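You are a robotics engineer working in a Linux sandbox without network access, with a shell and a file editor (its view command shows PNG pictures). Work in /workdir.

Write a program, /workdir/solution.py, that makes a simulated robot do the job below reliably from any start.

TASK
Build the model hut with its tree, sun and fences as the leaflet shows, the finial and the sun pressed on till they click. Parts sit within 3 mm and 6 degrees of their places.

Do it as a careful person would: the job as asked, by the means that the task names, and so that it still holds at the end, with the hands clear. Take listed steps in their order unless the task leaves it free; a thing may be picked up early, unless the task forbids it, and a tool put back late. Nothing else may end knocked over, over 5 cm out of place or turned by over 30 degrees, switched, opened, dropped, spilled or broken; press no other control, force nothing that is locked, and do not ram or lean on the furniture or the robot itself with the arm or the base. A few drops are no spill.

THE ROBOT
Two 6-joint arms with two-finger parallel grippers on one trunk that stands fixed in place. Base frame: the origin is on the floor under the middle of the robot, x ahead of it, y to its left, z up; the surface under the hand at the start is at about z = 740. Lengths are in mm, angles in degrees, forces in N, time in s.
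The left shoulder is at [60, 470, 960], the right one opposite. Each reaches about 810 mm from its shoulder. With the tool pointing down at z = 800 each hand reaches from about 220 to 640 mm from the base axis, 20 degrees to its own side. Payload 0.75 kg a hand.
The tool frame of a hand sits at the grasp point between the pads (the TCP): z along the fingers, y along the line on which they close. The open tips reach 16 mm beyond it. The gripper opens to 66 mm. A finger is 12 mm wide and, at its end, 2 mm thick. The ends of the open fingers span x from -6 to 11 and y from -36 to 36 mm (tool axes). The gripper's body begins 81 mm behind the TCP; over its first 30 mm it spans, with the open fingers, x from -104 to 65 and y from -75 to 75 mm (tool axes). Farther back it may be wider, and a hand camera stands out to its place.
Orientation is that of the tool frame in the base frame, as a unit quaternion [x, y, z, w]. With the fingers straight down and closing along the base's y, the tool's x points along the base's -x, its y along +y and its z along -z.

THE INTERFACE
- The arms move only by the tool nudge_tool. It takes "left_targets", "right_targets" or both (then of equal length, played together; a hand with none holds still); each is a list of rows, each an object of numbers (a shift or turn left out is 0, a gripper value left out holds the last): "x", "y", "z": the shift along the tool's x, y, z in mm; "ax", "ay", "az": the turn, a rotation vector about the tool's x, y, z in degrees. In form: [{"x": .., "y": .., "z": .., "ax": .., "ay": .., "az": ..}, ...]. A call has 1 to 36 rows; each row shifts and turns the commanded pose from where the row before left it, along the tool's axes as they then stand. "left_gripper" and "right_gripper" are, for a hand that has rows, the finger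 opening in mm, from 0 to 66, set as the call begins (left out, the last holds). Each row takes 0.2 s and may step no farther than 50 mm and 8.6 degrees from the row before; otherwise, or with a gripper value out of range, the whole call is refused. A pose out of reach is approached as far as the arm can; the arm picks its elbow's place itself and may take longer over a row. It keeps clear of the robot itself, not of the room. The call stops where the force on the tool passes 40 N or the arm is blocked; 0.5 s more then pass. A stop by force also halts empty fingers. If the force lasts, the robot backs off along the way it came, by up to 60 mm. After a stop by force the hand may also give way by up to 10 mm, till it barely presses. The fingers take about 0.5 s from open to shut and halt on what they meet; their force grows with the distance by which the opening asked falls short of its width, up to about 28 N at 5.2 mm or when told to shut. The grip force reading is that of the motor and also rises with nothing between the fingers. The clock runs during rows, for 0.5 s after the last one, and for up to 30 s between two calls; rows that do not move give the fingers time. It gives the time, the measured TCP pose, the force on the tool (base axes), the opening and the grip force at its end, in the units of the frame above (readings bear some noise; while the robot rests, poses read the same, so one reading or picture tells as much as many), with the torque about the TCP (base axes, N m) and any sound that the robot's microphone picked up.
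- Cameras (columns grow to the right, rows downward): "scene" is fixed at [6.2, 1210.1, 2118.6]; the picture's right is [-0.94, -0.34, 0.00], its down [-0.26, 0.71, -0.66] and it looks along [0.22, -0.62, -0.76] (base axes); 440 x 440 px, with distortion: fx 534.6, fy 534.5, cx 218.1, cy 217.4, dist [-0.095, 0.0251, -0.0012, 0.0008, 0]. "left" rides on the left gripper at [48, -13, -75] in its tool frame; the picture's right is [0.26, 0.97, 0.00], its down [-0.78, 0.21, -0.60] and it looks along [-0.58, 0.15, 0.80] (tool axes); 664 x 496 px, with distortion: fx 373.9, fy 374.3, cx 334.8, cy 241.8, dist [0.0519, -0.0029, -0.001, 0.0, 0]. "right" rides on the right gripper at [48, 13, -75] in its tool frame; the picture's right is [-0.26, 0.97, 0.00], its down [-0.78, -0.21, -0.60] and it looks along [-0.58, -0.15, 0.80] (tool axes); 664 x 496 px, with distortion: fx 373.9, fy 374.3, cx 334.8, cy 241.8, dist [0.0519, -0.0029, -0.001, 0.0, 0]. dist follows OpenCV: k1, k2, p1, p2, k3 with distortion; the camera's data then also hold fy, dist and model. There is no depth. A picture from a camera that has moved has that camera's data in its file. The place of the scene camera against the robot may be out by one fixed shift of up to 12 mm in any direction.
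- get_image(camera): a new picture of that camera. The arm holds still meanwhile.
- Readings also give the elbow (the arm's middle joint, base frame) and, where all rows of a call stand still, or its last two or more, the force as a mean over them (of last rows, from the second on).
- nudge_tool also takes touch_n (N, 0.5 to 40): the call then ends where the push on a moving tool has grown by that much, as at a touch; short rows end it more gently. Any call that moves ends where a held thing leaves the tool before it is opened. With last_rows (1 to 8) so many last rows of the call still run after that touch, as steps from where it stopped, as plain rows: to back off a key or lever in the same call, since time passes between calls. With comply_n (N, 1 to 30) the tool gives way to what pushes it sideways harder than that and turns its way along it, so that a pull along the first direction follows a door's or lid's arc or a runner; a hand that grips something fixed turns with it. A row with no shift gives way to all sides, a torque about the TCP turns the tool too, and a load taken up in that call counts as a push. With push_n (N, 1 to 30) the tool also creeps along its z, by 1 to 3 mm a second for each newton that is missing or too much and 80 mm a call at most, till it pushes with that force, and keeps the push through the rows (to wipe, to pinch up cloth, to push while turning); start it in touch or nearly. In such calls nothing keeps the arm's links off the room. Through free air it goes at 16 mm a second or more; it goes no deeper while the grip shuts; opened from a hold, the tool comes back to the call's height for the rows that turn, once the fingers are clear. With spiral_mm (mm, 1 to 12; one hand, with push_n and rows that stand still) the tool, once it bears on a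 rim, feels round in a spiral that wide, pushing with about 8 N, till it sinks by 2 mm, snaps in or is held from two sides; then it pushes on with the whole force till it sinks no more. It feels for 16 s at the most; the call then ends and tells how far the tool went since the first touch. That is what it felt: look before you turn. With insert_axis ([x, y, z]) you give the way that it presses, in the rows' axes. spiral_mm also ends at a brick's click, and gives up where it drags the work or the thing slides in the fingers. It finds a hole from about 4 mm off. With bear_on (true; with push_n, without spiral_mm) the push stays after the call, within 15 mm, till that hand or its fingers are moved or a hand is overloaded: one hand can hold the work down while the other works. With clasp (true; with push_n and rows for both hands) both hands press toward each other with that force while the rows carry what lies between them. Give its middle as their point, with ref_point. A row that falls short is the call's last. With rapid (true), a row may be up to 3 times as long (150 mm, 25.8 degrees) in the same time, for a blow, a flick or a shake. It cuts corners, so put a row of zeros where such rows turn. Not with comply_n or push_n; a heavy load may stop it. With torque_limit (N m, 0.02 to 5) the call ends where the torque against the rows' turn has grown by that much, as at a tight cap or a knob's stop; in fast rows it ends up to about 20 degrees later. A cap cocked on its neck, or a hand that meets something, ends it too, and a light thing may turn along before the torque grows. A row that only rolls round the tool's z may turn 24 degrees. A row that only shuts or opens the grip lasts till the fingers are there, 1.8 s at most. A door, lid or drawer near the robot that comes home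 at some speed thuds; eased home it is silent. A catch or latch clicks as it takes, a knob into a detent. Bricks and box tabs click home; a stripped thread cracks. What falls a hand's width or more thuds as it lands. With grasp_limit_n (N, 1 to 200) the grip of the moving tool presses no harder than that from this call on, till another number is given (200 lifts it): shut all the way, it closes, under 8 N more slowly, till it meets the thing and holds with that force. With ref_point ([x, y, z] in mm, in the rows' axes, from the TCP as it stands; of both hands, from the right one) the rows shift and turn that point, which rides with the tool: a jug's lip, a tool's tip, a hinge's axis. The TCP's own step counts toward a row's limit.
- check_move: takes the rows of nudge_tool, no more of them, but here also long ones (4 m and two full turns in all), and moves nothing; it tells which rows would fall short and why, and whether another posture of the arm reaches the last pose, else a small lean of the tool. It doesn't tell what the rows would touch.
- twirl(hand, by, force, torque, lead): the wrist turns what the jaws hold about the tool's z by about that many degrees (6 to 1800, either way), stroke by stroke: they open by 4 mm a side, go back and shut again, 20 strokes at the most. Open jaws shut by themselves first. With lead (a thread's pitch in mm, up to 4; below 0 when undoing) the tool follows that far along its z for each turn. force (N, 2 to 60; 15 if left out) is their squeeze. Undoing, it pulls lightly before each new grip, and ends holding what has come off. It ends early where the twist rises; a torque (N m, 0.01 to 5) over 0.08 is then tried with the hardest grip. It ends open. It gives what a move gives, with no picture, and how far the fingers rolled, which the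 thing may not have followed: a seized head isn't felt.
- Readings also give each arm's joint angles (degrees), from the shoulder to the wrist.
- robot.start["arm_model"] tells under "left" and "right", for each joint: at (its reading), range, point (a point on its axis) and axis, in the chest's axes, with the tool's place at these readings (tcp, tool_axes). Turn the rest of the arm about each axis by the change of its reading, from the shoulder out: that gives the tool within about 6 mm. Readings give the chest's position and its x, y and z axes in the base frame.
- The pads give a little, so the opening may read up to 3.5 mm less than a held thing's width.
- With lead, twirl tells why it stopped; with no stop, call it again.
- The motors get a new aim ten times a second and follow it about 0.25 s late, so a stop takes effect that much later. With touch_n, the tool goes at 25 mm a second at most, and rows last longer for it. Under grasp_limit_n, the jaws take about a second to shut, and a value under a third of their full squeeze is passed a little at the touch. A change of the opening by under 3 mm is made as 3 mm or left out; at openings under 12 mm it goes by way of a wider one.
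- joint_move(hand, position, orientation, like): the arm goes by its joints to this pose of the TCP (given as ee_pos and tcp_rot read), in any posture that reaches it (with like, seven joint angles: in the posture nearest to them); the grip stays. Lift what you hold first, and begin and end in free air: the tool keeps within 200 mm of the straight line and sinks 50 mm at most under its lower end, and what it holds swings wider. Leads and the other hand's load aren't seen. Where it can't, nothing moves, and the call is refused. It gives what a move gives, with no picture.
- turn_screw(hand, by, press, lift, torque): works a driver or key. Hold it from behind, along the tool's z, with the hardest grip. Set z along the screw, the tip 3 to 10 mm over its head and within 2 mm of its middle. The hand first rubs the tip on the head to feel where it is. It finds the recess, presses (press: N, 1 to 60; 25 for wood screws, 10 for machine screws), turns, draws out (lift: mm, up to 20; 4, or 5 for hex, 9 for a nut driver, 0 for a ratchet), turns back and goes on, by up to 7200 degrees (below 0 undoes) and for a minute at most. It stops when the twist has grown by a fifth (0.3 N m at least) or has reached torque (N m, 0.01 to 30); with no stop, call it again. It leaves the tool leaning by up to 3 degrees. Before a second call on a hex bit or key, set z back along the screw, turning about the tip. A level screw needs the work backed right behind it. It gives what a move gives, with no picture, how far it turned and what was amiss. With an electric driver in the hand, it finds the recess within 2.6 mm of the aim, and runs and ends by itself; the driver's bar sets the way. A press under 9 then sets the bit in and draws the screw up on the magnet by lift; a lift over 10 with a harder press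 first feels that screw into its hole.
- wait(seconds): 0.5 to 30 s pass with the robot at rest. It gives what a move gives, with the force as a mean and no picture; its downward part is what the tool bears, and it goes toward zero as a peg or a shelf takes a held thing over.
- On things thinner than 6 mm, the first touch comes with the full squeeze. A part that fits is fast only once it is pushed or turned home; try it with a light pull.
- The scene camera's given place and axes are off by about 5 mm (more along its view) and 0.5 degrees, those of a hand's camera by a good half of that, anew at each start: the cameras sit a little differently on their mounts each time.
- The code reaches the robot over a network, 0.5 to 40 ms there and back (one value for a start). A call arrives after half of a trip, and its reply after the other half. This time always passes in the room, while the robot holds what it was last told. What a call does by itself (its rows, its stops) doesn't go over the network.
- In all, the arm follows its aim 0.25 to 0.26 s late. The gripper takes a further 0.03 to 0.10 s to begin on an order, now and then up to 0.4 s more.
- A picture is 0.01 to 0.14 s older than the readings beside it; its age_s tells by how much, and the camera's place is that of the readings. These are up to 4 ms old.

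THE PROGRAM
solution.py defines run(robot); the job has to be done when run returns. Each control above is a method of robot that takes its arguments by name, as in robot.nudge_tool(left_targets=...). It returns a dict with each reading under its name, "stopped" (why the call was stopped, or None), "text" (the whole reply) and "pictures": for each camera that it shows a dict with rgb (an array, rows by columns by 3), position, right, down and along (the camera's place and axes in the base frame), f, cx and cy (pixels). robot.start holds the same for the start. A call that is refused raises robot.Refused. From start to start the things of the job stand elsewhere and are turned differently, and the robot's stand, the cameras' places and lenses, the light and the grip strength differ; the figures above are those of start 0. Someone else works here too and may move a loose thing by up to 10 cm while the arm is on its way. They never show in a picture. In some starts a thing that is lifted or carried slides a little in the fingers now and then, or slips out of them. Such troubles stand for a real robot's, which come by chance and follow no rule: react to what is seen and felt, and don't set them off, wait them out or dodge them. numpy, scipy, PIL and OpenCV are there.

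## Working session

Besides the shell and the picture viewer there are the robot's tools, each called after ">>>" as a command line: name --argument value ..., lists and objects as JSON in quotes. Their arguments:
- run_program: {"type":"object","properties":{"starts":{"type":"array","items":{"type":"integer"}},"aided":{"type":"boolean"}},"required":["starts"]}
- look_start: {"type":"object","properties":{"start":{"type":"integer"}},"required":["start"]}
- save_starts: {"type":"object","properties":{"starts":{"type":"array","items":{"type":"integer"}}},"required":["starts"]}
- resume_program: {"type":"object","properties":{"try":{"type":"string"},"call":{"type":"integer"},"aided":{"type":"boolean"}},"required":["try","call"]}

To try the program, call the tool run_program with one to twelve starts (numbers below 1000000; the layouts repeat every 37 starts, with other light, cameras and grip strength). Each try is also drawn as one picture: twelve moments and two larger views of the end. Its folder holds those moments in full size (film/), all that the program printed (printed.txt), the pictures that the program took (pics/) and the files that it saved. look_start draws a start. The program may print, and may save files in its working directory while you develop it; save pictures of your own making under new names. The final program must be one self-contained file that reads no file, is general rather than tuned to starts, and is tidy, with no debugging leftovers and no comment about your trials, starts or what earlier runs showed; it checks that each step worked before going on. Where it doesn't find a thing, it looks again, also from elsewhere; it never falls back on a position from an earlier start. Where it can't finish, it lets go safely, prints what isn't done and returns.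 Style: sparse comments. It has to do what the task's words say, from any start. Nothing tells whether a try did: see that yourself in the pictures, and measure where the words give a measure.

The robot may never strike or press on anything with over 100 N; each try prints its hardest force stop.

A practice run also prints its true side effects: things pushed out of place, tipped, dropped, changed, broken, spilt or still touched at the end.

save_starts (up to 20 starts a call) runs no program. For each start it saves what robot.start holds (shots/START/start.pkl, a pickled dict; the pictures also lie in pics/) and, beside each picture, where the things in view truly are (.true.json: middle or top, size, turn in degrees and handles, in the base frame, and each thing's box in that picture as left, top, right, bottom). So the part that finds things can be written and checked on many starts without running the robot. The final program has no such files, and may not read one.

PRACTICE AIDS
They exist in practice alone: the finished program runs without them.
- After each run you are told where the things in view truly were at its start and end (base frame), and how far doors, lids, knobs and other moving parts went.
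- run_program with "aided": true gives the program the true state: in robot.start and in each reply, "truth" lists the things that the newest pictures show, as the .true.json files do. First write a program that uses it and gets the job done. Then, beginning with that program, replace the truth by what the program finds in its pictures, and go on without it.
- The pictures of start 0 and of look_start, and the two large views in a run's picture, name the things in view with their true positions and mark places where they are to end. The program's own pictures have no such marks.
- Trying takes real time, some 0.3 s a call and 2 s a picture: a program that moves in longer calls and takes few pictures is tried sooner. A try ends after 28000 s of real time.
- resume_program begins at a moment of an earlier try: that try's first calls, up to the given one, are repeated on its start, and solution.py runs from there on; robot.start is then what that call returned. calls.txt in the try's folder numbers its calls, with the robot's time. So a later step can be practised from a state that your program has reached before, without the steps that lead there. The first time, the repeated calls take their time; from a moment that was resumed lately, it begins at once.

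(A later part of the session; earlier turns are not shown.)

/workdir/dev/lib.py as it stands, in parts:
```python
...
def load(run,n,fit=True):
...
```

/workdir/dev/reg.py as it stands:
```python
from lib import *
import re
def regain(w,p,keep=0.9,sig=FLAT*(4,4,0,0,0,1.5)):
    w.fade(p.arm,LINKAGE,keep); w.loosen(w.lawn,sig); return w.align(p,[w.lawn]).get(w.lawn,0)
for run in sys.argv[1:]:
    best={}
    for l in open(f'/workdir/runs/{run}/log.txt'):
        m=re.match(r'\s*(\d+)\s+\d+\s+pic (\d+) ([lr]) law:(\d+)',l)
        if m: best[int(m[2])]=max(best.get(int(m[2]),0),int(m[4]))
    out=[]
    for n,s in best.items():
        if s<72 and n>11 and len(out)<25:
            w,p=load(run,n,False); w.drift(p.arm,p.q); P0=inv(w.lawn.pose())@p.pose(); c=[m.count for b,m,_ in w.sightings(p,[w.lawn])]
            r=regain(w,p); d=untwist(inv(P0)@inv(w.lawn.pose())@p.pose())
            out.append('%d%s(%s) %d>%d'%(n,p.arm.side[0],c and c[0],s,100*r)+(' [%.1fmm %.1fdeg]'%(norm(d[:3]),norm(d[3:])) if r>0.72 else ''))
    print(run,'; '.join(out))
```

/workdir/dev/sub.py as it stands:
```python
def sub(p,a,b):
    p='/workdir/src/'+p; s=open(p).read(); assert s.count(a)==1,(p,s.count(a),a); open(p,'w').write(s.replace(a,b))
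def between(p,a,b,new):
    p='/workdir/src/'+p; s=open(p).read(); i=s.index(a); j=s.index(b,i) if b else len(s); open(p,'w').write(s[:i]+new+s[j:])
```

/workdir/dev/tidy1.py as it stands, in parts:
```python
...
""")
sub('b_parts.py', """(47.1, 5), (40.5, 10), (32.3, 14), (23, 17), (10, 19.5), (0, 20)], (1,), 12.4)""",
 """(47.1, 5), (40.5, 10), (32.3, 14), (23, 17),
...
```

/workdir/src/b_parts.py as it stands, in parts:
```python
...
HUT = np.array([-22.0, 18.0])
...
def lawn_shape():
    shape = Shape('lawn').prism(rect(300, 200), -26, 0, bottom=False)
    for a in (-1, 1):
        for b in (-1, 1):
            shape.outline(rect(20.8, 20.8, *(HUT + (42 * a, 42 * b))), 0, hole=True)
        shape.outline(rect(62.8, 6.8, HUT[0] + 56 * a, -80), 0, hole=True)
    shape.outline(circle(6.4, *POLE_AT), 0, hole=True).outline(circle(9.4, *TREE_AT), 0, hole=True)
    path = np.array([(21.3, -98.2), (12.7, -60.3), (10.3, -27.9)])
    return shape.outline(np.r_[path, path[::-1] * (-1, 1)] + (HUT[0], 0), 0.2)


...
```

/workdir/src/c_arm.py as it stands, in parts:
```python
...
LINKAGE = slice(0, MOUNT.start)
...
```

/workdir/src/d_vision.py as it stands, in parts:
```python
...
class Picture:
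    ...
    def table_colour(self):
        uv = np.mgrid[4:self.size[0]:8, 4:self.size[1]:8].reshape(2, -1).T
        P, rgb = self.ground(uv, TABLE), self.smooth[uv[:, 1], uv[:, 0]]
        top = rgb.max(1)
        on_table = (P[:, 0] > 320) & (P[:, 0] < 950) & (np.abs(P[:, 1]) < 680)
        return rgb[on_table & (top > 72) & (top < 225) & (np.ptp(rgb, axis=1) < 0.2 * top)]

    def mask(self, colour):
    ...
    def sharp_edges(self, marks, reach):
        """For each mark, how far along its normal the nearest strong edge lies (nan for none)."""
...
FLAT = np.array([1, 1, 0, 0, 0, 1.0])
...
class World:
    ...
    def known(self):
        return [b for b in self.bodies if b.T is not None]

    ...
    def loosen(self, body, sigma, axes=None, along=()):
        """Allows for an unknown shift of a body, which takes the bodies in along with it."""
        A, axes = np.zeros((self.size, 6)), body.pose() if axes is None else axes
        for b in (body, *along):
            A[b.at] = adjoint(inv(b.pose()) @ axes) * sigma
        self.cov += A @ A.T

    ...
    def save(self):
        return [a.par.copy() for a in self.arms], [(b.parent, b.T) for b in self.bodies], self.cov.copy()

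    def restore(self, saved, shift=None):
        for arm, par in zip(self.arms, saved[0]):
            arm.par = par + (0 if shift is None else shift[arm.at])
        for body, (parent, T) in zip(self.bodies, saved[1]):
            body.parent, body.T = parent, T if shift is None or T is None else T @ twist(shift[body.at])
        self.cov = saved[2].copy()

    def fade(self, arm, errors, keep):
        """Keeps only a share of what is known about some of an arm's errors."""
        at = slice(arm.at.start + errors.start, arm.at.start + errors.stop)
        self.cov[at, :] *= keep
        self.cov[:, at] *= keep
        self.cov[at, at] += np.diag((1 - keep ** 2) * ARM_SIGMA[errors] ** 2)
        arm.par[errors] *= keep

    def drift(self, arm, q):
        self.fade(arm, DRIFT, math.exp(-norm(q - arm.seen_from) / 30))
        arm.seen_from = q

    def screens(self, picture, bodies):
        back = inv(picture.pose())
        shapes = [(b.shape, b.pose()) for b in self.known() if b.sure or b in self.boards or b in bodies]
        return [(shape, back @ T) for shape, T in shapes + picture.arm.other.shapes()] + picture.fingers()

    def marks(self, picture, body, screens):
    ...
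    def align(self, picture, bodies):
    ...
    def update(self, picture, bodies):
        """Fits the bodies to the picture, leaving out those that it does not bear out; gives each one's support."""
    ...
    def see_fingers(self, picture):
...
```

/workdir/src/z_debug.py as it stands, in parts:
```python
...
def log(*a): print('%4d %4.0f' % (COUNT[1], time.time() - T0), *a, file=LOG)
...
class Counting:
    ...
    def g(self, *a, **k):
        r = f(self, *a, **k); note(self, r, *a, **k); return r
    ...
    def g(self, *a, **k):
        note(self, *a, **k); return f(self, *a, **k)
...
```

```bash
cd /workdir/dev; cat > hue2.py <<'E'
from lib import *
for run,ns in (('039_start45',(30,77,81,286,288)),('039_start66',(30,65,87,91)),('039_start50',(58,91,104,173)),('030_start26',(13,35,112,196)),('037_start201',(116,197,221)),('037_start69',(84,120))):
    for n in ns:
        w,p=load(run,n); m=w.marks(p,w.lawn,w.screens(p,w.known()))
        hit=np.abs(p.sharp_edges(m,3))<np.maximum(1,0.25*m.scale+m.blur); inner=(m.uv-2.5*m.normal).round().astype(int); o=m.outline&m.painted
        paint=p.mask('lawn')[inner[o,1],inner[o,0]]; bad=inner[o][paint==0]
        print(run,n,'marks',m.count,'hit %.2f'%hit.mean(),'outline',o.sum(),'paint %.2f'%paint.mean(),'hsv of bad',np.median(p.hsv[bad[:,1],bad[:,0]],0) if len(bad) else '', np.median(bad,0) if len(bad) else '')
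E
python hue2.py
```

```text
039_start45 30 marks 130 hit 1.00 outline 28 paint 0.07 hsv of bad [50.86  0.26  2.  ] [357.  472.5]
039_start45 77 marks 290 hit 0.93 outline 58 paint 0.26 hsv of bad [39.86  0.45  1.57] [185. 163.]
039_start45 81 marks 260 hit 0.74 outline 51 paint 0.06 hsv of bad [46.78  0.34  1.62] [148. 140.]
039_start45 286 marks 195 hit 0.90 outline 78 paint 0.18 hsv of bad [49.37  0.3   1.57] [535.  63.]
039_start45 288 marks 292 hit 0.79 outline 66 paint 0.29 hsv of bad [52.67  0.22  1.47] [305. 208.]
039_start66 30 marks 116 hit 0.98 outline 12 paint 0.00 hsv of bad [100.72   0.24   1.87] [214.5 465.5]
039_start66 65 marks 134 hit 0.86 outline 11 paint 0.00 hsv of bad [39.75  0.17  1.74] [212. 458.]
039_start66 87 marks 237 hit 0.35 outline 68 paint 0.28 hsv of bad [34.89  0.52  1.5 ] [567. 196.]
039_start66 91 marks 254 hit 0.32 outline 67 paint 0.27 hsv of bad [34.87  0.52  1.46] [555. 203.]
039_start50 58 marks 94 hit 0.51 outline 24 paint 0.46 hsv of bad [35.68  0.08  0.25] [ 31. 414.]
039_start50 91 marks 218 hit 0.26 outline 49 paint 0.20 hsv of bad [47.59  0.44  1.53] [355. 401.]
039_start50 104 marks 156 hit 0.79 outline 52 paint 0.23 hsv of bad [34.22  0.54  1.48] [577. 137.]
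039_start50 173 marks 184 hit 0.76 outline 46 paint 0.20 hsv of bad [91.59  0.19  1.89] [238. 354.]
030_start26 13 marks 171 hit 0.99 outline 18 paint 0.22 hsv of bad [51.64  0.27  1.73] [ 33.5 239. ]
030_start26 35 marks 176 hit 0.99 outline 18 paint 0.17 hsv of bad [101.55   0.23   1.58] [188. 479.]
030_start26 112 marks 194 hit 0.86 outline 43 paint 0.09 hsv of bad [37.61  0.49  1.88] [467. 412.]
030_start26 196 marks 235 hit 0.80 outline 66 paint 0.53 hsv of bad [35.38  0.54  1.27] [357. 130.]
037_start201 116 marks 121 hit 0.83 outline 65 paint 0.25 hsv of bad [34.71  0.51  2.  ] [618. 134.]
037_start201 197 marks 123 hit 0.90 outline 44 paint 0.02 hsv of bad [36.95  0.51  1.22] [316. 314.]
037_start201 221 marks 245 hit 0.63 outline 136 paint 0.62 hsv of bad [35.72  0.46  1.44] [387.5 155. ]
037_start69 84 marks 118 hit 0.78 outline 53 paint 0.17 hsv of bad [97.08  0.23  1.72] [376.  46.]
037_start69 120 marks 165 hit 0.99 outline 34 paint 0.18 hsv of bad [100.11   0.23   1.41] [381.5 192.5]
```

```bash
cd /workdir; sed -n 118,200p src/a_geom.py
```

```text
def span(x0, x1, y0, y1):
    return rect(x1 - x0, y1 - y0, (x0 + x1) / 2, (y0 + y1) / 2)


def circle(r, x=0, y=0, n=40):
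    a = np.arange(n) * 2 * np.pi / n
    return np.c_[np.cos(a), np.sin(a)] * r + (x, y)


def level(poly, z):
    return np.c_[poly, np.full(len(poly), z)]


SMOOTH, CREASE, RIM = 0, 1, 2


class Shape:
    """Edges to look for in pictures, and convex blocks that hide and obstruct."""

    def __init__(self, colour, bevel=0.0):
        self.colour, self.bevel = colour, bevel
        self.edges = np.zeros((0, 14))
        self.blocks, self.corners = [], []
        self.cloud = np.zeros((0, 4))

    def add(self, A, B, N1, N2, kind, painted=True, T=EYE):
        n = len(A)
        N1, N2 = (np.broadcast_to(N, (n, 3)) @ T[:3, :3].T for N in (N1, N2))
        A, B = carry(T, A), carry(T, B)
        cuts = np.ceil(norm(B - A) / 40).astype(int)
        i = np.repeat(np.arange(n), cuts)
        k = np.arange(len(i)) - np.repeat(np.cumsum(cuts) - cuts, cuts)
        step = (B - A)[i] / cuts[i, None]
        start = A[i] + k[:, None] * step
        rows = np.c_[start, start + step, N1[i], N2[i], np.broadcast_to(kind, n)[i], np.full(len(i), painted)]
        self.edges = np.vstack([self.edges, rows])
        return self

    def block(self, P):
        planes = np.unique(ConvexHull(P).equations.round(4), axis=0)
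        middle = (P.min(0) + P.max(0)) / 2
        self.blocks.append((planes, middle, norm(P - middle).max()))
        self.corners.append(np.unique(P.round(2), axis=0))
        self.points = np.vstack(self.corners)
        self.middle = (self.points.min(0) + self.points.max(0)) / 2
        self.radius = norm(self.points - self.middle).max()
        ticks = [np.linspace(a, b, int((b - a) / 14) + 2) for a, b in zip(P.min(0), P.max(0))]
        grid = np.stack(np.meshgrid(*ticks), -1).reshape(-1, 3)
        inside = (grid @ planes[:, :3].T + planes[:, 3]).max(1) < 0.1
        self.cloud = np.vstack([self.cloud, level(np.vstack([self.corners[-1], grid[inside]]), 0)])
        return self

    def outline(self, poly, z, up=1, hole=False, painted=True, T=EYE):
        A = level(poly, z)
        B = np.roll(A, -1, 0)
        side = unit(np.cross(B - A, -UP if hole else UP))
        return self.add(A, B, up * UP, side, RIM if hole else CREASE, painted, T)

    def prism(self, poly, z0, z1, bottom=True, top=True, solid=True, T=EYE):
        if top:
            self.outline(poly, z1, T=T)
        if bottom:
            self.outline(poly, z0, -1, T=T)
        A, B = level(poly, z1), level(poly, z0)
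        side = unit(np.cross(np.roll(A, -1, 0) - A, UP))
        before = np.roll(side, 1, 0)
        convex = np.cross(before, side)[:, 2] > 0
        self.add(A[convex], B[convex], before[convex], side[convex], CREASE, T=T)
        return self.block(carry(T, np.r_[A, B])) if solid else self

    def plate(self, outlines, pieces, thickness=6):
        """An upright plate; openings run clockwise, and the convex pieces make up its bulk."""
        upright = turn(rx(90))
        for poly in outlines:
            self.prism(np.array(poly, float), -thickness / 2, thickness / 2, solid=False, T=upright)
        for poly in pieces:
            self.block(carry(upright, np.r_[level(poly, -thickness / 2), level(poly, thickness / 2)]))
        return self

    def lathe(self, profile, sharp=(), painted=True):
        profile = np.array(profile, float)
```

```bash
cd /workdir/dev; cat > e2.py <<'E'
from sub import *
sub('b_parts.py',"+ (HUT[0], 0), 0.2)","+ (HUT[0], 0), 0.2, painted=False)")
E
PYTHONPATH=. python e2.py; python reg.py 039_start46 039_start50 039_start45 | cut -c1-900; cat > cal.py <<'E'
from lib import *
def pics(run,ns):
    w,_=load(run,ns[-1],False); out=[]
    for n in ns:
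        d=pickle.load(open(f'/workdir/runs/{run}/dbg/{n:03d}.pkl','rb')); d['data']['rgb']=cv2.imdecode(d['data']['rgb'],1)
        arm=w.arms[d['side']=='right']; p=Picture(arm,d['data']); p.gap=d['state']['arms'][d['side']=='right']['gap']; out.append(p)
    arm=out[0].arm; g=np.vstack([p.table_colour() for p in out]); arm.balance=np.median(g/g[:,1:2],0).astype(np.float32)
    for p in out[:3]: w.see_fingers(p)
    return w,out
if __name__=='__main__':
  for run in sorted(glob.glob('/workdir/runs/03[079]_*/dbg/011.pkl')):
    run=run.split('/')[-3]; L=open(f'/workdir/runs/{run}/log.txt').read().split('\n')[:40]
    ns=sorted({int(l.split()[3]) for l in L if ' pic ' in l and l.split()[2]=='pic' and l.split()[4]=='r' and int(l.split()[0])<27})
    w,P=pics(run,ns); saved=w.save(); out=[]
    for p in P[:3]:
        out.append(w.update(p,[w.lawn]).get(w.lawn,0)); w.restore(saved)
    print(run,ns,np.array(out),np.array([w.update(p,[w.lawn]).get(w.lawn,0) for p in P[:3]]))
E
python cal.py
```

```text
039_start46 22r(400) 14>60; 24r(394) 15>49; 31r(462) 29>99 [18.8mm 5.4deg]; 33r(467) 32>99 [17.2mm 4.8deg]; 37r(364) 30>71; 39r(347) 24>70; 43r(340) 28>96 [15.9mm 2.1deg]; 45r(322) 31>58; 52r(81) 13>49; 54r(80) 9>48; 56r(82) 12>58; 58r(78) 12>54; 60r(79) 13>56; 62r(75) 17>46; 65l(29) 21>22; 66r(238) 45>83 [10.4mm 2.8deg]; 68r(247) 36>96 [9.8mm 3.1deg]; 70r(249) 30>96 [9.1mm 3.0deg]; 72r(241) 26>97 [8.9mm 3.0deg]; 74r(242) 28>96 [8.4mm 3.1deg]; 76r(243) 26>96 [8.5mm 3.1deg]; 78r(244) 28>96 [8.2mm 3.0deg]; 80r(243) 27>96 [7.9mm 2.9deg]; 82r(245) 25>97 [7.7mm 2.8deg]; 84r(244) 24>97 [7.5mm 2.7deg]
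039_start50 17l(21) 18>7; 58l(91) 48>46; 66l(95) 19>17; 91l(210) 52>97 [0.7mm 0.2deg]; 104l(166) 59>94 [2.0mm 0.3deg]; 106l(129) 52>89 [2.2mm 0.4deg]; 110l(103) 50>94 [1.8mm 0.2deg]; 112l(100) 47>90 [2.0mm 0.1deg]; 124r(16) 59>100 [0.6mm 0.1deg]; 126r(13) 70>100 [2.7mm 0.9deg]; 172l(128) 45>45; 173l(181) 50>6; 174l(222) 61>70; 175l(82) 30>97 [1.6mm 0.3deg]; 202l(122) 30>95 [3.9mm 0.2deg]; 203l(46) 25>79 [2.5mm 0.4deg]; 214l(126) 53>91 [4.9mm 0.1deg]; 215l(54) 29>99 [2.8mm 0.3deg]; 230l(227) 47>89 [0.7mm 0.1deg]
039_start45 30l(129) 45>99 [0.6mm 0.1deg]; 77r(288) 60>61; 81r(261) 41>100 [0.9mm 0.3deg]; 83r(258) 41>99 [0.8mm 0.2deg]; 85r(263) 31>100 [1.0mm 0.2deg]; 144r(49) 44>45; 191r(40) 5>6; 284l(129) 65>84 [4.7mm 2.4deg]; 285l(126) 69>86 [4.8mm 1.9deg]; 286r(193) 50>85 [0.6mm 0.2deg]; 287r(148) 28>66; 288l(292) 51>63; 290l(276) 46>51; 292l(277) 53>65
030_start22 [7, 8, 9, 10, 11, 12] [0.99 0.96 1.  ] [0.99 0.97 1.  ]
030_start23 [7, 8, 9, 10, 11, 12] [0.99 1.   1.  ] [0.99 1.   1.  ]
030_start24 [7, 8, 9, 10, 11, 12] [0.99 0.99 0.99] [0.99 0.99 0.99]
030_start25 [6, 7, 8, 9, 10, 11, 12] [0.99 0.99 1.  ] [0.99 0.99 1.  ]
030_start26 [7, 8, 9, 10, 11, 12] [1.   0.98 1.  ] [1.   0.98 1.  ]
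030_start27 [7, 8, 9, 10, 11, 12] [0.98 0.98 1.  ] [0.98 0.98 1.  ]
030_start28 [7, 8, 9, 10, 11, 12] [0.99 0.98 1.  ] [0.99 0.98 1.  ]
030_start30 [7, 8, 9, 10, 11, 12] [0.99 0.99 1.  ] [0.99 0.99 1.  ]
037_start112 [7, 8, 9, 10, 11] [1.   1.   0.99] [1. 1. 1.]
037_start200 [7, 8, 9, 10, 11, 12] [0.94 0.99 1.  ] [0.95 0.99 1.  ]
037_start201 [7, 8, 9, 10, 11, 12] [0.99 0.98 1.  ] [0.99 0.98 1.  ]
037_start21 [7, 8, 9, 10, 11, 12] [1.   0.97 1.  ] [1.   0.97 1.  ]
037_start44 [7, 8, 9, 10, 11, 12] [0.93 0.97 0.99] [0.93 0.97 0.99]
037_start58 [6, 7, 8, 9, 10, 11, 12] [1.   0.99 1.  ] [1.   0.99 1.  ]
037_start69 [6, 7, 8, 9, 10, 11, 12] [1.   1.   0.99] [1.   1.   0.99]
037_start7 [7, 8, 9, 10, 11, 12] [0.97 0.98 1.  ] [0.97 0.98 1.  ]
039_start45 [7, 8, 9, 10, 11, 12] [1.   1.   0.99] [1.   1.   0.99]
039_start46 [7, 8, 9, 10, 11] [0.84 0.98 1.  ] [0.84 0.96 0.54]
039_start47 [7, 8, 9, 10, 11, 12] [0.97 1.   1.  ] [0.97 1.   1.  ]
039_start48 [7, 8, 9, 10, 11, 12] [0.99 0.99 1.  ] [0.99 0.99 1.  ]
039_start49 [7, 8, 9, 10, 11, 12] [1. 1. 1.] [1. 1. 1.]
039_start50 [7, 8, 9, 10, 11, 12] [1.   0.99 1.  ] [1.   0.99 1.  ]
039_start51 [6, 7, 8, 9, 10, 11, 12] [1.   0.99 1.  ] [1.   0.99 1.  ]
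039_start54 [7, 8, 9, 10, 11, 12] [0.98 1.   1.  ] [0.98 1.   1.  ]
039_start55 [7, 8, 9, 10, 11, 12] [1. 1. 1.] [1. 1. 1.]
039_start57 [7, 8, 9, 10, 11, 12] [0.96 1.   1.  ] [0.96 1.   1.  ]
039_start66 [7, 8, 9, 10, 11, 12] [0.99 0.99 1.  ] [0.99 0.99 1.  ]
039_start71 [7, 8, 9, 10, 11, 12] [0.95 1.   1.  ] [0.96 1.   1.  ]
```

```bash
cd /workdir/dev; cat > reg2.py <<'E'
from lib import *
for n in (22,24,31,33,37,39,43,45,52,66,68):
    out=[]
    for keep in (0.95,0.9,0.7,0):
        w,p=load('039_start46',n,False); w.drift(p.arm,p.q); w.fade(p.arm,LINKAGE,keep); w.loosen(w.lawn,FLAT*(4,4,0,0,0,1.5))
        s=w.save(); a=w.align(p,[w.lawn]).get(w.lawn,0); w.restore(s); b=w.align(p,w.boards).get(w.lawn,0); out.append('%.2f/%.2f'%(a,b))
    print(n,out)
E
python reg2.py; grep -hE '^ *[0-9]+ +[0-9]+ +SURVEY [2-9]' -A14 ../runs/03[79]_*/log.txt | grep -E 'pic [0-9]+ [lr] (law|tra):[0-9]+$' | awk '{print $NF}' | sort -t: -k1,1 -k2,2n | awk -F: '{b=int($2/10)*10; c[$1" "b]++} END{for(k in c) print k,c[k]}' | sort -k1,1 -k2,2n | tr '\n' ';'
```

```text
22 ['0.53/0.51', '0.60/0.87', '0.99/1.00', '1.00/1.00']
24 ['0.49/0.51', '0.50/1.00', '0.77/1.00', '1.00/1.00']
31 ['0.99/1.00', '1.00/1.00', '1.00/1.00', '1.00/1.00']
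33 ['0.99/0.99', '0.99/0.99', '0.99/0.99', '0.99/0.99']
37 ['0.72/0.73', '0.71/0.97', '0.71/0.97', '0.72/0.97']
39 ['0.71/0.66', '0.71/0.97', '0.73/0.98', '0.73/0.98']
43 ['0.51/0.58', '0.96/0.59', '0.97/0.96', '0.97/0.96']
45 ['0.55/0.63', '0.58/0.63', '0.96/0.96', '0.96/0.97']
52 ['0.45/1.00', '0.49/0.99', '0.44/0.79', '0.33/0.57']
66 ['0.82/0.97', '0.83/0.98', '0.98/0.98', '0.98/0.99']
68 ['0.91/0.97', '0.96/0.97', '0.97/0.96', '0.97/0.97']
law 0 2;law 20 1;law 30 3;law 40 5;law 50 2;law 60 9;law 70 4;law 80 16;law 90 102;law 100 11;tra 0 1;tra 40 1;tra 50 2;tra 60 5;tra 70 4;tra 80 10;tra 90 64;tra 100 99;
```

```bash
cd /workdir; ls; wc src/*; cat src/a_geom.py src/c_arm.py
```

```text
__pycache__
dev
final_031.py
final_038.py
pics
runs
shots
solution.py
src
src_bak_026
src_bak_030
src_bak_039
src_v1
start0
v
   237    991   7386 src/a_geom.py
   135   1124   7995 src/b_parts.py
   267   1678  12405 src/c_arm.py
   477   3328  26326 src/d_vision.py
   171   1239   9722 src/d_weigh.py
   209   1393  10217 src/e_plan.py
   161   1161   8613 src/e_site.py
   192   1103   9286 src/f_look.py
   155    821   7309 src/g_hand.py
   259   1630  13601 src/h_mate.py
    96    352   3749 src/i_job.py
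     0      0      0 src/t_all.py
    27    194   1660 src/t_exp.py
    41    380   3125 src/t_ins.py
    32    279   2396 src/t_insp.py
    23     59   1035 src/t_micro.py
     1      3     56 src/t_res.py
    33    314   2049 src/t_survey.py
   130   1160   9386 src/z_debug.py
  2646  17209 136316 total
"""Builds the model hut. Lengths in mm, angles in degrees, poses as 4 x 4 matrices."""
import contextlib
import itertools
import math

import cv2
import numpy as np
from scipy.spatial import ConvexHull, cKDTree
from scipy.spatial.transform import Rotation

DEG = math.pi / 180
EYE = np.eye(4)
UP = np.array([0.0, 0.0, 1.0])
DOWN = np.diag([-1.0, 1.0, -1.0])
TABLE = 740.0


class Trouble(Exception):
    pass


# ---------------------------------------------------------------- geometry

def rot(v):
    return cv2.Rodrigues(np.asarray(v, float) * DEG)[0]


def rotvec(R):
    return cv2.Rodrigues(np.ascontiguousarray(R))[0].ravel() / DEG


def rx(a):
    return rot((a, 0, 0))


def ry(a):
    return rot((0, a, 0))


def rz(a):
    return rot((0, 0, a))


def frame(p=(0, 0, 0), R=None):
    T = EYE.copy()
    T[:3, 3] = p
    if R is not None:
        T[:3, :3] = R
    return T


def turn(R):
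    return frame(R=R)


def inv(T):
    return frame(-T[:3, :3].T @ T[:3, 3], T[:3, :3].T)


def twist(v):
    return frame(v[:3], rot(v[3:]))


def untwist(T):
    return np.r_[T[:3, 3], rotvec(T[:3, :3])]


def carry(T, P):
    return np.asarray(P, float) @ T[:3, :3].T + T[:3, 3]


def raised(T, dz):
    return frame((0, 0, dz)) @ T


def blend(A, B, w):
    return A @ twist(w * untwist(inv(A) @ B))


def adjoint(T):
    x, y, z = T[:3, 3] * DEG
    A = np.zeros((6, 6))
    A[:3, :3] = A[3:, 3:] = T[:3, :3]
    A[:3, 3:] = np.array([[0, -z, y], [z, 0, -x], [-y, x, 0]]) @ T[:3, :3]
    return A


def norm(v):
    return np.linalg.norm(v, axis=-1)


def unit(v):
    return v / (np.linalg.norm(v, axis=-1, keepdims=True) + 1e-12)


def angle(a, b):
    return math.acos(np.clip(unit(a) @ unit(b), -1, 1)) / DEG


def heading(v):
    return math.atan2(v[1], v[0]) / DEG


def wrap(a):
    return (a + 180) % 360 - 180


def swing(a, b):
    """The shortest rotation that takes direction a to direction b."""
    axis = np.cross(a, b)
    if norm(axis) < 1e-6:
        axis = np.cross(a, (0.6, 0.8, 0.01))
    return rot(unit(axis) * angle(a, b))


def rect(w, h, x=0, y=0):
    return np.array([[-w, -h], [w, -h], [w, h], [-w, h]]) / 2 + (x, y)


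def span(x0, x1, y0, y1):
    return rect(x1 - x0, y1 - y0, (x0 + x1) / 2, (y0 + y1) / 2)


def circle(r, x=0, y=0, n=40):
    a = np.arange(n) * 2 * np.pi / n
    return np.c_[np.cos(a), np.sin(a)] * r + (x, y)


def level(poly, z):
    return np.c_[poly, np.full(len(poly), z)]


SMOOTH, CREASE, RIM = 0, 1, 2


class Shape:
    """Edges to look for in pictures, and convex blocks that hide and obstruct."""

    def __init__(self, colour, bevel=0.0):
        self.colour, self.bevel = colour, bevel
        self.edges = np.zeros((0, 14))
        self.blocks, self.corners = [], []
        self.cloud = np.zeros((0, 4))

    def add(self, A, B, N1, N2, kind, painted=True, T=EYE):
        n = len(A)
        N1, N2 = (np.broadcast_to(N, (n, 3)) @ T[:3, :3].T for N in (N1, N2))
        A, B = carry(T, A), carry(T, B)
        cuts = np.ceil(norm(B - A) / 40).astype(int)
        i = np.repeat(np.arange(n), cuts)
        k = np.arange(len(i)) - np.repeat(np.cumsum(cuts) - cuts, cuts)
        step = (B - A)[i] / cuts[i, None]
        start = A[i] + k[:, None] * step
        rows = np.c_[start, start + step, N1[i], N2[i], np.broadcast_to(kind, n)[i], np.full(len(i), painted)]
        self.edges = np.vstack([self.edges, rows])
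        return self

    def block(self, P):
        planes = np.unique(ConvexHull(P).equations.round(4), axis=0)
        middle = (P.min(0) + P.max(0)) / 2
        self.blocks.append((planes, middle, norm(P - middle).max()))
        self.corners.append(np.unique(P.round(2), axis=0))
        self.points = np.vstack(self.corners)
        self.middle = (self.points.min(0) + self.points.max(0)) / 2
        self.radius = norm(self.points - self.middle).max()
        ticks = [np.linspace(a, b, int((b - a) / 14) + 2) for a, b in zip(P.min(0), P.max(0))]
        grid = np.stack(np.meshgrid(*ticks), -1).reshape(-1, 3)
        inside = (grid @ planes[:, :3].T + planes[:, 3]).max(1) < 0.1
        self.cloud = np.vstack([self.cloud, level(np.vstack([self.corners[-1], grid[inside]]), 0)])
        return self

    def outline(self, poly, z, up=1, hole=False, painted=True, T=EYE):
        A = level(poly, z)
        B = np.roll(A, -1, 0)
        side = unit(np.cross(B - A, -UP if hole else UP))
        return self.add(A, B, up * UP, side, RIM if hole else CREASE, painted, T)

    def prism(self, poly, z0, z1, bottom=True, top=True, solid=True, T=EYE):
        if top:
            self.outline(poly, z1, T=T)
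        if bottom:
            self.outline(poly, z0, -1, T=T)
        A, B = level(poly, z1), level(poly, z0)
        side = unit(np.cross(np.roll(A, -1, 0) - A, UP))
        before = np.roll(side, 1, 0)
        convex = np.cross(before, side)[:, 2] > 0
        self.add(A[convex], B[convex], before[convex], side[convex], CREASE, T=T)
        return self.block(carry(T, np.r_[A, B])) if solid else self

    def plate(self, outlines, pieces, thickness=6):
        """An upright plate; openings run clockwise, and the convex pieces make up its bulk."""
        upright = turn(rx(90))
        for poly in outlines:
            self.prism(np.array(poly, float), -thickness / 2, thickness / 2, solid=False, T=upright)
        for poly in pieces:
            self.block(carry(upright, np.r_[level(poly, -thickness / 2), level(poly, thickness / 2)]))
        return self

    def lathe(self, profile, sharp=(), painted=True):
        profile = np.array(profile, float)
        n = 96 if profile[:, 0].max() > 40 else 48
        ring = circle(1, n=n)
        between = unit(ring + np.roll(ring, -1, 0))
        V = np.array([level(ring * r, z) for r, z in profile])
        slope = unit(np.diff(profile, axis=0))
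        N = np.array([level(between * dz, -dr) for dr, dz in slope])
        for k in range(len(slope)):
            if abs(slope[k, 1]) > 1e-6:
                self.add(V[k], V[k + 1], N[k], np.roll(N[k], 1, 0), SMOOTH, painted)
            if k:
                self.add(V[k], np.roll(V[k], -1, 0), N[k], N[k - 1], CREASE if k in sharp else SMOOTH, painted)
        return self.block(V[:, ::n // 24].reshape(-1, 3))

    def hides(self, eye, P):
        out = np.zeros(len(P), bool)
        length = norm(P - eye)
        D = (P - eye) / length[:, None]
        for planes, middle, radius in self.blocks:
            t = D @ (middle - eye)
            i = np.flatnonzero(((middle - eye) @ (middle - eye) - t * t < radius ** 2) & (t - radius < length))
            if len(i):
                rate = D[i] @ planes[:, :3].T
                t = -(planes[:, :3] @ eye + planes[:, 3] + 0.3) / np.where(np.abs(rate) < 1e-9, 1e-9, rate)
                enter, leave = np.where(rate < 0, t, -1e9).max(1), np.where(rate >= 0, t, 1e9).min(1)
                out[i] |= (enter < leave) & (enter < length[i] - 1) & (leave > 0)
        return out

    def distance(self, balls, within=40):
        """Least gap between the shape and balls given as rows of x, y, z, radius."""
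        least = within
        for planes, middle, radius in self.blocks:
            near = balls[norm(balls[:, :3] - middle) - balls[:, 3] < radius + least]
            if len(near):
                least = min(least, ((near[:, :3] @ planes[:, :3].T + planes[:, 3]).max(1) - near[:, 3]).min())
        return least


# ---------------------------------------------------------------- arms

LINKS = [((0, 0, 0), 2), ((0, 0, 0), 1), ((59.55, 0, 300), 1), ((0, 0, 300), 2), ((0, 0, 0), 1), ((0, 0, 0), 2)]
HAND_LENGTH = 199.75
JOINT_LOW = np.array([-150, -60, 18, -165, 12, -171])
JOINT_HIGH = np.array([150, 67, 165, 165, 121, 171])
STRETCH = 594
# Friction lets a joint rest anywhere in a band round its command.
BAND = np.array([0.3, 2.25, 0.78, 0.26, 0.38, 0.3])
BAND_MIDDLE = np.array([0, 1.2, 0.38, 0, 0, 0])
STIFFNESS = np.array([150, 265, 227, 78, 37, 10]) * DEG
OFFSET, SAG, BASE, TIP, DRIFT, MOUNT = (slice(*s) for s in ((0, 6), (6, 10), (10, 16), (16, 22), (22, 28), (28, 34)))
LINKAGE = slice(0, MOUNT.start)
ARM_SIGMA = np.r_[[2.5] * 6, 0.1, 0.2, 0.8, 0.8, [6] * 3, [0.5] * 3, [0.4] * 3, [0.2] * 3,
                  [0.3] * 3, [0.1] * 3, [2.6] * 3, [0.35] * 3]
FINGER_TIP = 16.41


def chain(shoulder, q):
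    T, out = frame(shoulder), []
    for (offset, axis), a in zip(LINKS, q):
        c, s = math.cos(a * DEG), math.sin(a * DEG)
        T = T @ frame(offset, ((c, -s, 0), (s, c, 0), (0, 0, 1)) if axis == 2 else ((c, 0, s), (0, 1, 0), (-s, 0, c)))
        out.append(T)
    return out + [T @ frame((0, 0, HAND_LENGTH))]


def solve(shoulder, T):
    x, y, z = T[:3, 3] - HAND_LENGTH * T[:3, 2] - shoulder
    r = math.hypot(x, y)
    bend = math.acos(min(1, max(-1, (r * r + z * z - 305.85 ** 2 - 300 ** 2) / (2 * 305.85 * 300))))
    lean = math.atan2(r, z) - math.atan2(300 * math.sin(bend), 305.85 + 300 * math.cos(bend))
    waist = math.atan2(y, x)
    c, s, cp, sp = math.cos(waist), math.sin(waist), math.cos(lean + bend), math.sin(lean + bend)
    W = np.array([[c * cp, s * cp, -sp], [-s, c, 0], [c * sp, s * sp, cp]]) @ T[:3, :3]
    wrist = math.atan2(W[1, 2], W[0, 2]), math.acos(min(1, max(-1, W[2, 2]))), math.atan2(W[2, 1], -W[2, 0])
    return np.array([waist, lean, bend, *wrist]) / DEG + (0, -11.227, 11.227, 0, 0, 0)


def joint_twists(links):
    axes = np.array([T[:3, axis] for T, (_, axis) in zip(links, LINKS)])
    return np.c_[np.cross([T[:3, 3] for T in links[:6]], axes) * DEG, axes].T


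def weight_torques(links):
    masses = [(1.0, links[2][:3, 3], 1), (0.8, links[3][:3, 3], 2), (0.6, carry(links[6], (0, 0, -110)), 4)]
    J = joint_twists(links) / DEG
    return np.array([sum(-0.01 * m * (J[2, j] + np.cross(J[3:, j], p * DEG)[2]) for m, p, last in masses if j <= last)
                     for j in range(1, 5)])


def finger_section(depth):
    """Extent in x and y of a finger, measured from its pad, this far behind its tip."""
    knuckle = np.interp(depth, (42, 56, 72, 82), (0, 8, 5, 0))
    return (max(-1.35 - 0.359 * depth, -27), min(8.33 + 0.207 * depth + knuckle, 28), min(2.69 + 0.415 * depth, 24))


def finger_shape(side):
    shape = Shape('black')

    def at(x, y, depth):
        return np.array([[x, side * y, FINGER_TIP - depth]])

    lines = [(at(9.16, 4.35, 4), at(15.78, 17.63, 36), (0.5, 0.5 * side, 0.7)),
             (at(6.8, 0, 0), at(0.15, 0, 0), (0, -0.7 * side, 0.7)),
             (at(-2.79, 0.4, 4), at(-22.89, 5.94, 60), (-0.7, -0.7 * side, 0))]
    facing = np.array([9, 0, -9])
    for A, B, outward in lines:
        shape.add(A, B, outward + facing, outward - facing, SMOOTH)
    for depths in ((-0.6, 42), (42, 56, 75)):
        corners = []
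        for d in depths:
            x0, x1, thick = finger_section(d)
            corners += [at(x, y, d) for x in (x0 - 0.8, x1 + 0.8) for y in (0.1 * d - 0.2, thick + 0.8)]
        shape.block(np.vstack(corners))
    return shape


def finger_balls():
    balls = []
    for d in (1, 4, 8, 13, 19, 26, 34, 43, 53, 64, 76, 88):
        x0, x1, thick = finger_section(d)
        r = min(thick / 2, 5)
        for x in np.linspace(x0 + r, x1 - r, 3 if d < 30 else 5):
            balls += [(x, y, FINGER_TIP - d, r) for y in ((r,) if d < 10 else (r + 0.05 * d, thick - r))]
    return np.array(balls)


PALM = (Shape('black').block(np.vstack([level(rect(56, 160), z) for z in (-62, -200)]))
        .block(np.vstack([level(rect(46, 50, 52), z) for z in (-60, -105)])))
FINGERS = {side: finger_shape(side) for side in (-1, 1)}
FINGER_BALLS = finger_balls()
BODY_BALLS = np.array([(x, y, z, 12) for x in (-13, 13) for y in np.linspace(-65, 65, 10) for z in (-92, -110)]
                      + [(54, y, -84, 15) for y in (-13, 13)] + [(34, 0, -94, 14), (-45, 0, -122, 20)]
                      + [(-82, y, z, 24) for y in (-10, 10) for z in (-112, -130)]
                      + [(0, 0, z, 38) for z in (-135, -165, -200)], float) + (0, 0, 0, 4)


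def hand_balls(gap):
    finger = FINGER_BALLS + (0, gap / 2, 0, 0)
    return np.vstack([finger, finger * (1, -1, 1, 1), BODY_BALLS])


def moved(T, balls):
    return np.c_[carry(T, balls[:, :3]), balls[:, 3]]


class Arm:
    """One arm: its readings, its command, and the model that turns readings into the true pose."""

    def __init__(self, side, robot, at):
        self.side, self.robot, self.at = side, robot, at
        self.sign = 1 if side == 'left' else -1
        self.shoulder = np.array([60.0, 470 * self.sign, 960])
        self.par = np.zeros(len(ARM_SIGMA))
        self.note(robot.start)
        self.command, self.adrift = self.reading, True
        self.mount = inv(self.reading) @ camera_pose(robot.start['pictures'][side])
        self.band_middle, self.band_side = BAND_MIDDLE.copy(), np.zeros(6)
        self.seen_from, self.held, self.held_width, self.opening, self.other = self.q, None, 0, 66, None
        self.balance, self.taken_from = np.ones(3, np.float32), None

    def note(self, reply):
        self.reading = frame(reply[self.side + '_ee_pos'], Rotation.from_quat(reply[self.side + '_tcp_rot']).as_matrix())
        self.q = solve(self.shoulder, self.reading)
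        self.gap = reply[self.side + '_finger_gap']
        self.reply = reply

    def base(self):
        return frame(self.shoulder) @ twist(self.par[BASE]) @ frame(-self.shoulder)

    def error(self, q):
        load = weight_torques(chain(self.shoulder, q))
        return self.par[OFFSET] + np.r_[0, self.par[SAG] * load, 0], load

    def pose(self, q=None):
        q = self.q if q is None else q
        return self.base() @ chain(self.shoulder, q + self.error(q)[0])[6] @ twist(self.par[TIP] + self.par[DRIFT])

    def jacobian(self, size, q=None):
        q = self.q if q is None else q
        error, load = self.error(q)
        links = chain(self.shoulder, q + error)
        J = np.zeros((6, len(self.par)))
        J[:, OFFSET] = adjoint(self.base()) @ joint_twists(links)
        J[:, SAG] = J[:, 1:5] * load
        J[:, BASE] = adjoint(frame(self.shoulder))
        J[:, TIP] = J[:, DRIFT] = adjoint(self.base() @ links[6])
        full = np.zeros((6, size))
        full[:, self.at] = J
        return full

    def eye(self):
        return self.mount @ twist(self.par[MOUNT])

    def joints(self, T, exact=True):
        """Joint readings that put the tool truly at T, or None where it is out of reach."""
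        T = inv(self.base()) @ T @ inv(twist(self.par[TIP] + self.par[DRIFT]))
        if norm(T[:3, 3] - HAND_LENGTH * T[:3, 2] - self.shoulder) > STRETCH + 7 * exact:
            return None
        true = solve(self.shoulder, T)
        q = true - self.par[OFFSET]
        if exact:
            q = true - self.error(q)[0]
        return q if (q > JOINT_LOW - 2 * exact).all() and (q < JOINT_HIGH + 2 * exact).all() else None

    def balls(self, q=None, gap=None):
        q = self.q if q is None else q
        links = chain(self.shoulder, q + self.par[OFFSET])
        forearm = np.linspace(links[2][:3, 3], links[3][:3, 3], 6)
        return np.vstack([moved(self.base() @ links[6], hand_balls(self.gap if gap is None else gap)), level(forearm, 45)])

    def laden_balls(self, q=None, gap=None):
        balls = self.balls(q, gap)
        return np.vstack([balls, moved(self.pose(q) @ self.held.T, self.held.shape.cloud)]) if self.held else balls

    def shapes(self):
        T = self.pose()
        return [(FINGERS[side], T @ frame((0, side * self.gap / 2, 0))) for side in (-1, 1)] + [(PALM, T)]

    def send(self, poses, gap=None, rest=0, **options):
        rows, last = [], self.command
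        for T in poses:
            step = untwist(inv(last) @ T)
            n = int(max(norm(step[:3]) / 49, norm(step[3:]) / 8.5)) + 1
            for A, B in itertools.pairwise([blend(last, T, k / n) for k in range(n + 1)]):
                rows.append(dict(zip(('x', 'y', 'z', 'ax', 'ay', 'az'), map(float, untwist(inv(A) @ B)))))
            last = T
        rows += [{'x': 0.0}] * rest
        if gap is not None:
            self.opening = options[self.side + '_gripper'] = float(np.clip(gap, 0, 66))
        for k in range(0, len(rows), 36):
            self.note(self.robot.nudge_tool(**{self.side + '_targets': rows[k:k + 36]}, **options))
            self.other.note(self.reply)
            if self.reply['stopped'] or 'out of reach' in self.reply['text']:
                self.command, self.band_side, self.adrift = self.reading, np.zeros(6), True
                if not self.reply['stopped']:
                    self.catch_up()
                return False
        self.command = last
        return True

    def catch_up(self):
        """At the start and after a stop the robot's own command is unknown; this sets one that keeps the arm where it is."""
        if self.adrift:
            T = chain(self.shoulder, self.q - BAND_MIDDLE)[6]
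            with contextlib.suppress(self.robot.Refused):
                self.note(self.robot.joint_move(hand=self.side, position=T[:3, 3].tolist(), like=self.reply[self.side + '_joint angles'],
                                                orientation=Rotation.from_matrix(T[:3, :3]).as_quat().tolist()))
                self.command, self.band_middle, self.band_side, self.adrift = T, BAND_MIDDLE.copy(), np.zeros(6), False

    def lead_for(self, force):
        """How far the commands must lead the joints for the tool to push with this force."""
        links = chain(self.shoulder, self.q)
        return (adjoint(frame(-links[6][:3, 3])) @ joint_twists(links))[:3].T @ force / DEG / 1000 / STIFFNESS

    def follow(self, path, lead=None, **options):
        """Goes through joint positions, leading each joint across its friction band; lead is for moves in touch."""
        poses, q, gain = [], self.q, 0.45 if norm(path[-1] - self.q) < 5 else 0.7
        for target in path:
            self.band_side = np.clip(self.band_side + (target - q) / 0.06, -1, 1)
            q = target
            aim = q - self.band_middle + self.band_side * BAND / 2 + (0 if lead is None else lead)
            aim[2] = max(aim[2], 16)
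            poses.append(chain(self.shoulder, aim)[6])
        done = self.send(poses, **options)
        if done and lead is None:
            self.band_middle = np.clip(self.band_middle + gain * (self.q - q), BAND_MIDDLE - 2, BAND_MIDDLE + 2)
        return done

    def ease(self, lead):
        """Takes back a lead, so that the tool rests where it is."""
        self.follow([self.q] * 2, lead=lead / 2)
        self.follow([self.q] * 2, lead=0)

    def trace(self, poses, **options):
        path = [self.joints(T) for T in poses]
        if path[-1] is None:
            raise Trouble('out of reach')
        return self.follow([q for q in path if q is not None], **options)

    def line(self, T, step=12, **options):
        A = self.pose()
        way = untwist(inv(A) @ T)
        n = int(max(norm(way[:3]) / step, norm(way[3:]) / 5)) + 1
        return self.trace([blend(A, T, k / n) for k in range(1, n + 1)], **options)

    def sweep(self, stations, **options):
        path, q = [], self.q
        for target in stations:
            way = untwist(inv(chain(self.shoulder, q)[6]) @ chain(self.shoulder, target)[6])
            pace = 28 if self.held else 36
            n = int(max(norm(way[:3]) / pace, norm(way[3:]) / 7, np.abs(target - q).max() / 7.5)) + 2
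            shares = np.cumsum(np.r_[0.5, np.ones(n - 1), 0.4])
            path += [q + (target - q) * w for w in shares / shares[-1]]
            q = target
        return self.follow(path, **options)

    def grip(self, gap, rest=3):
        return self.send([], gap, rest)


def camera_pose(picture):
    U, _, V = np.linalg.svd(np.c_[picture['right'], picture['down'], picture['along']])
    return frame(picture['position'], U @ V)
```

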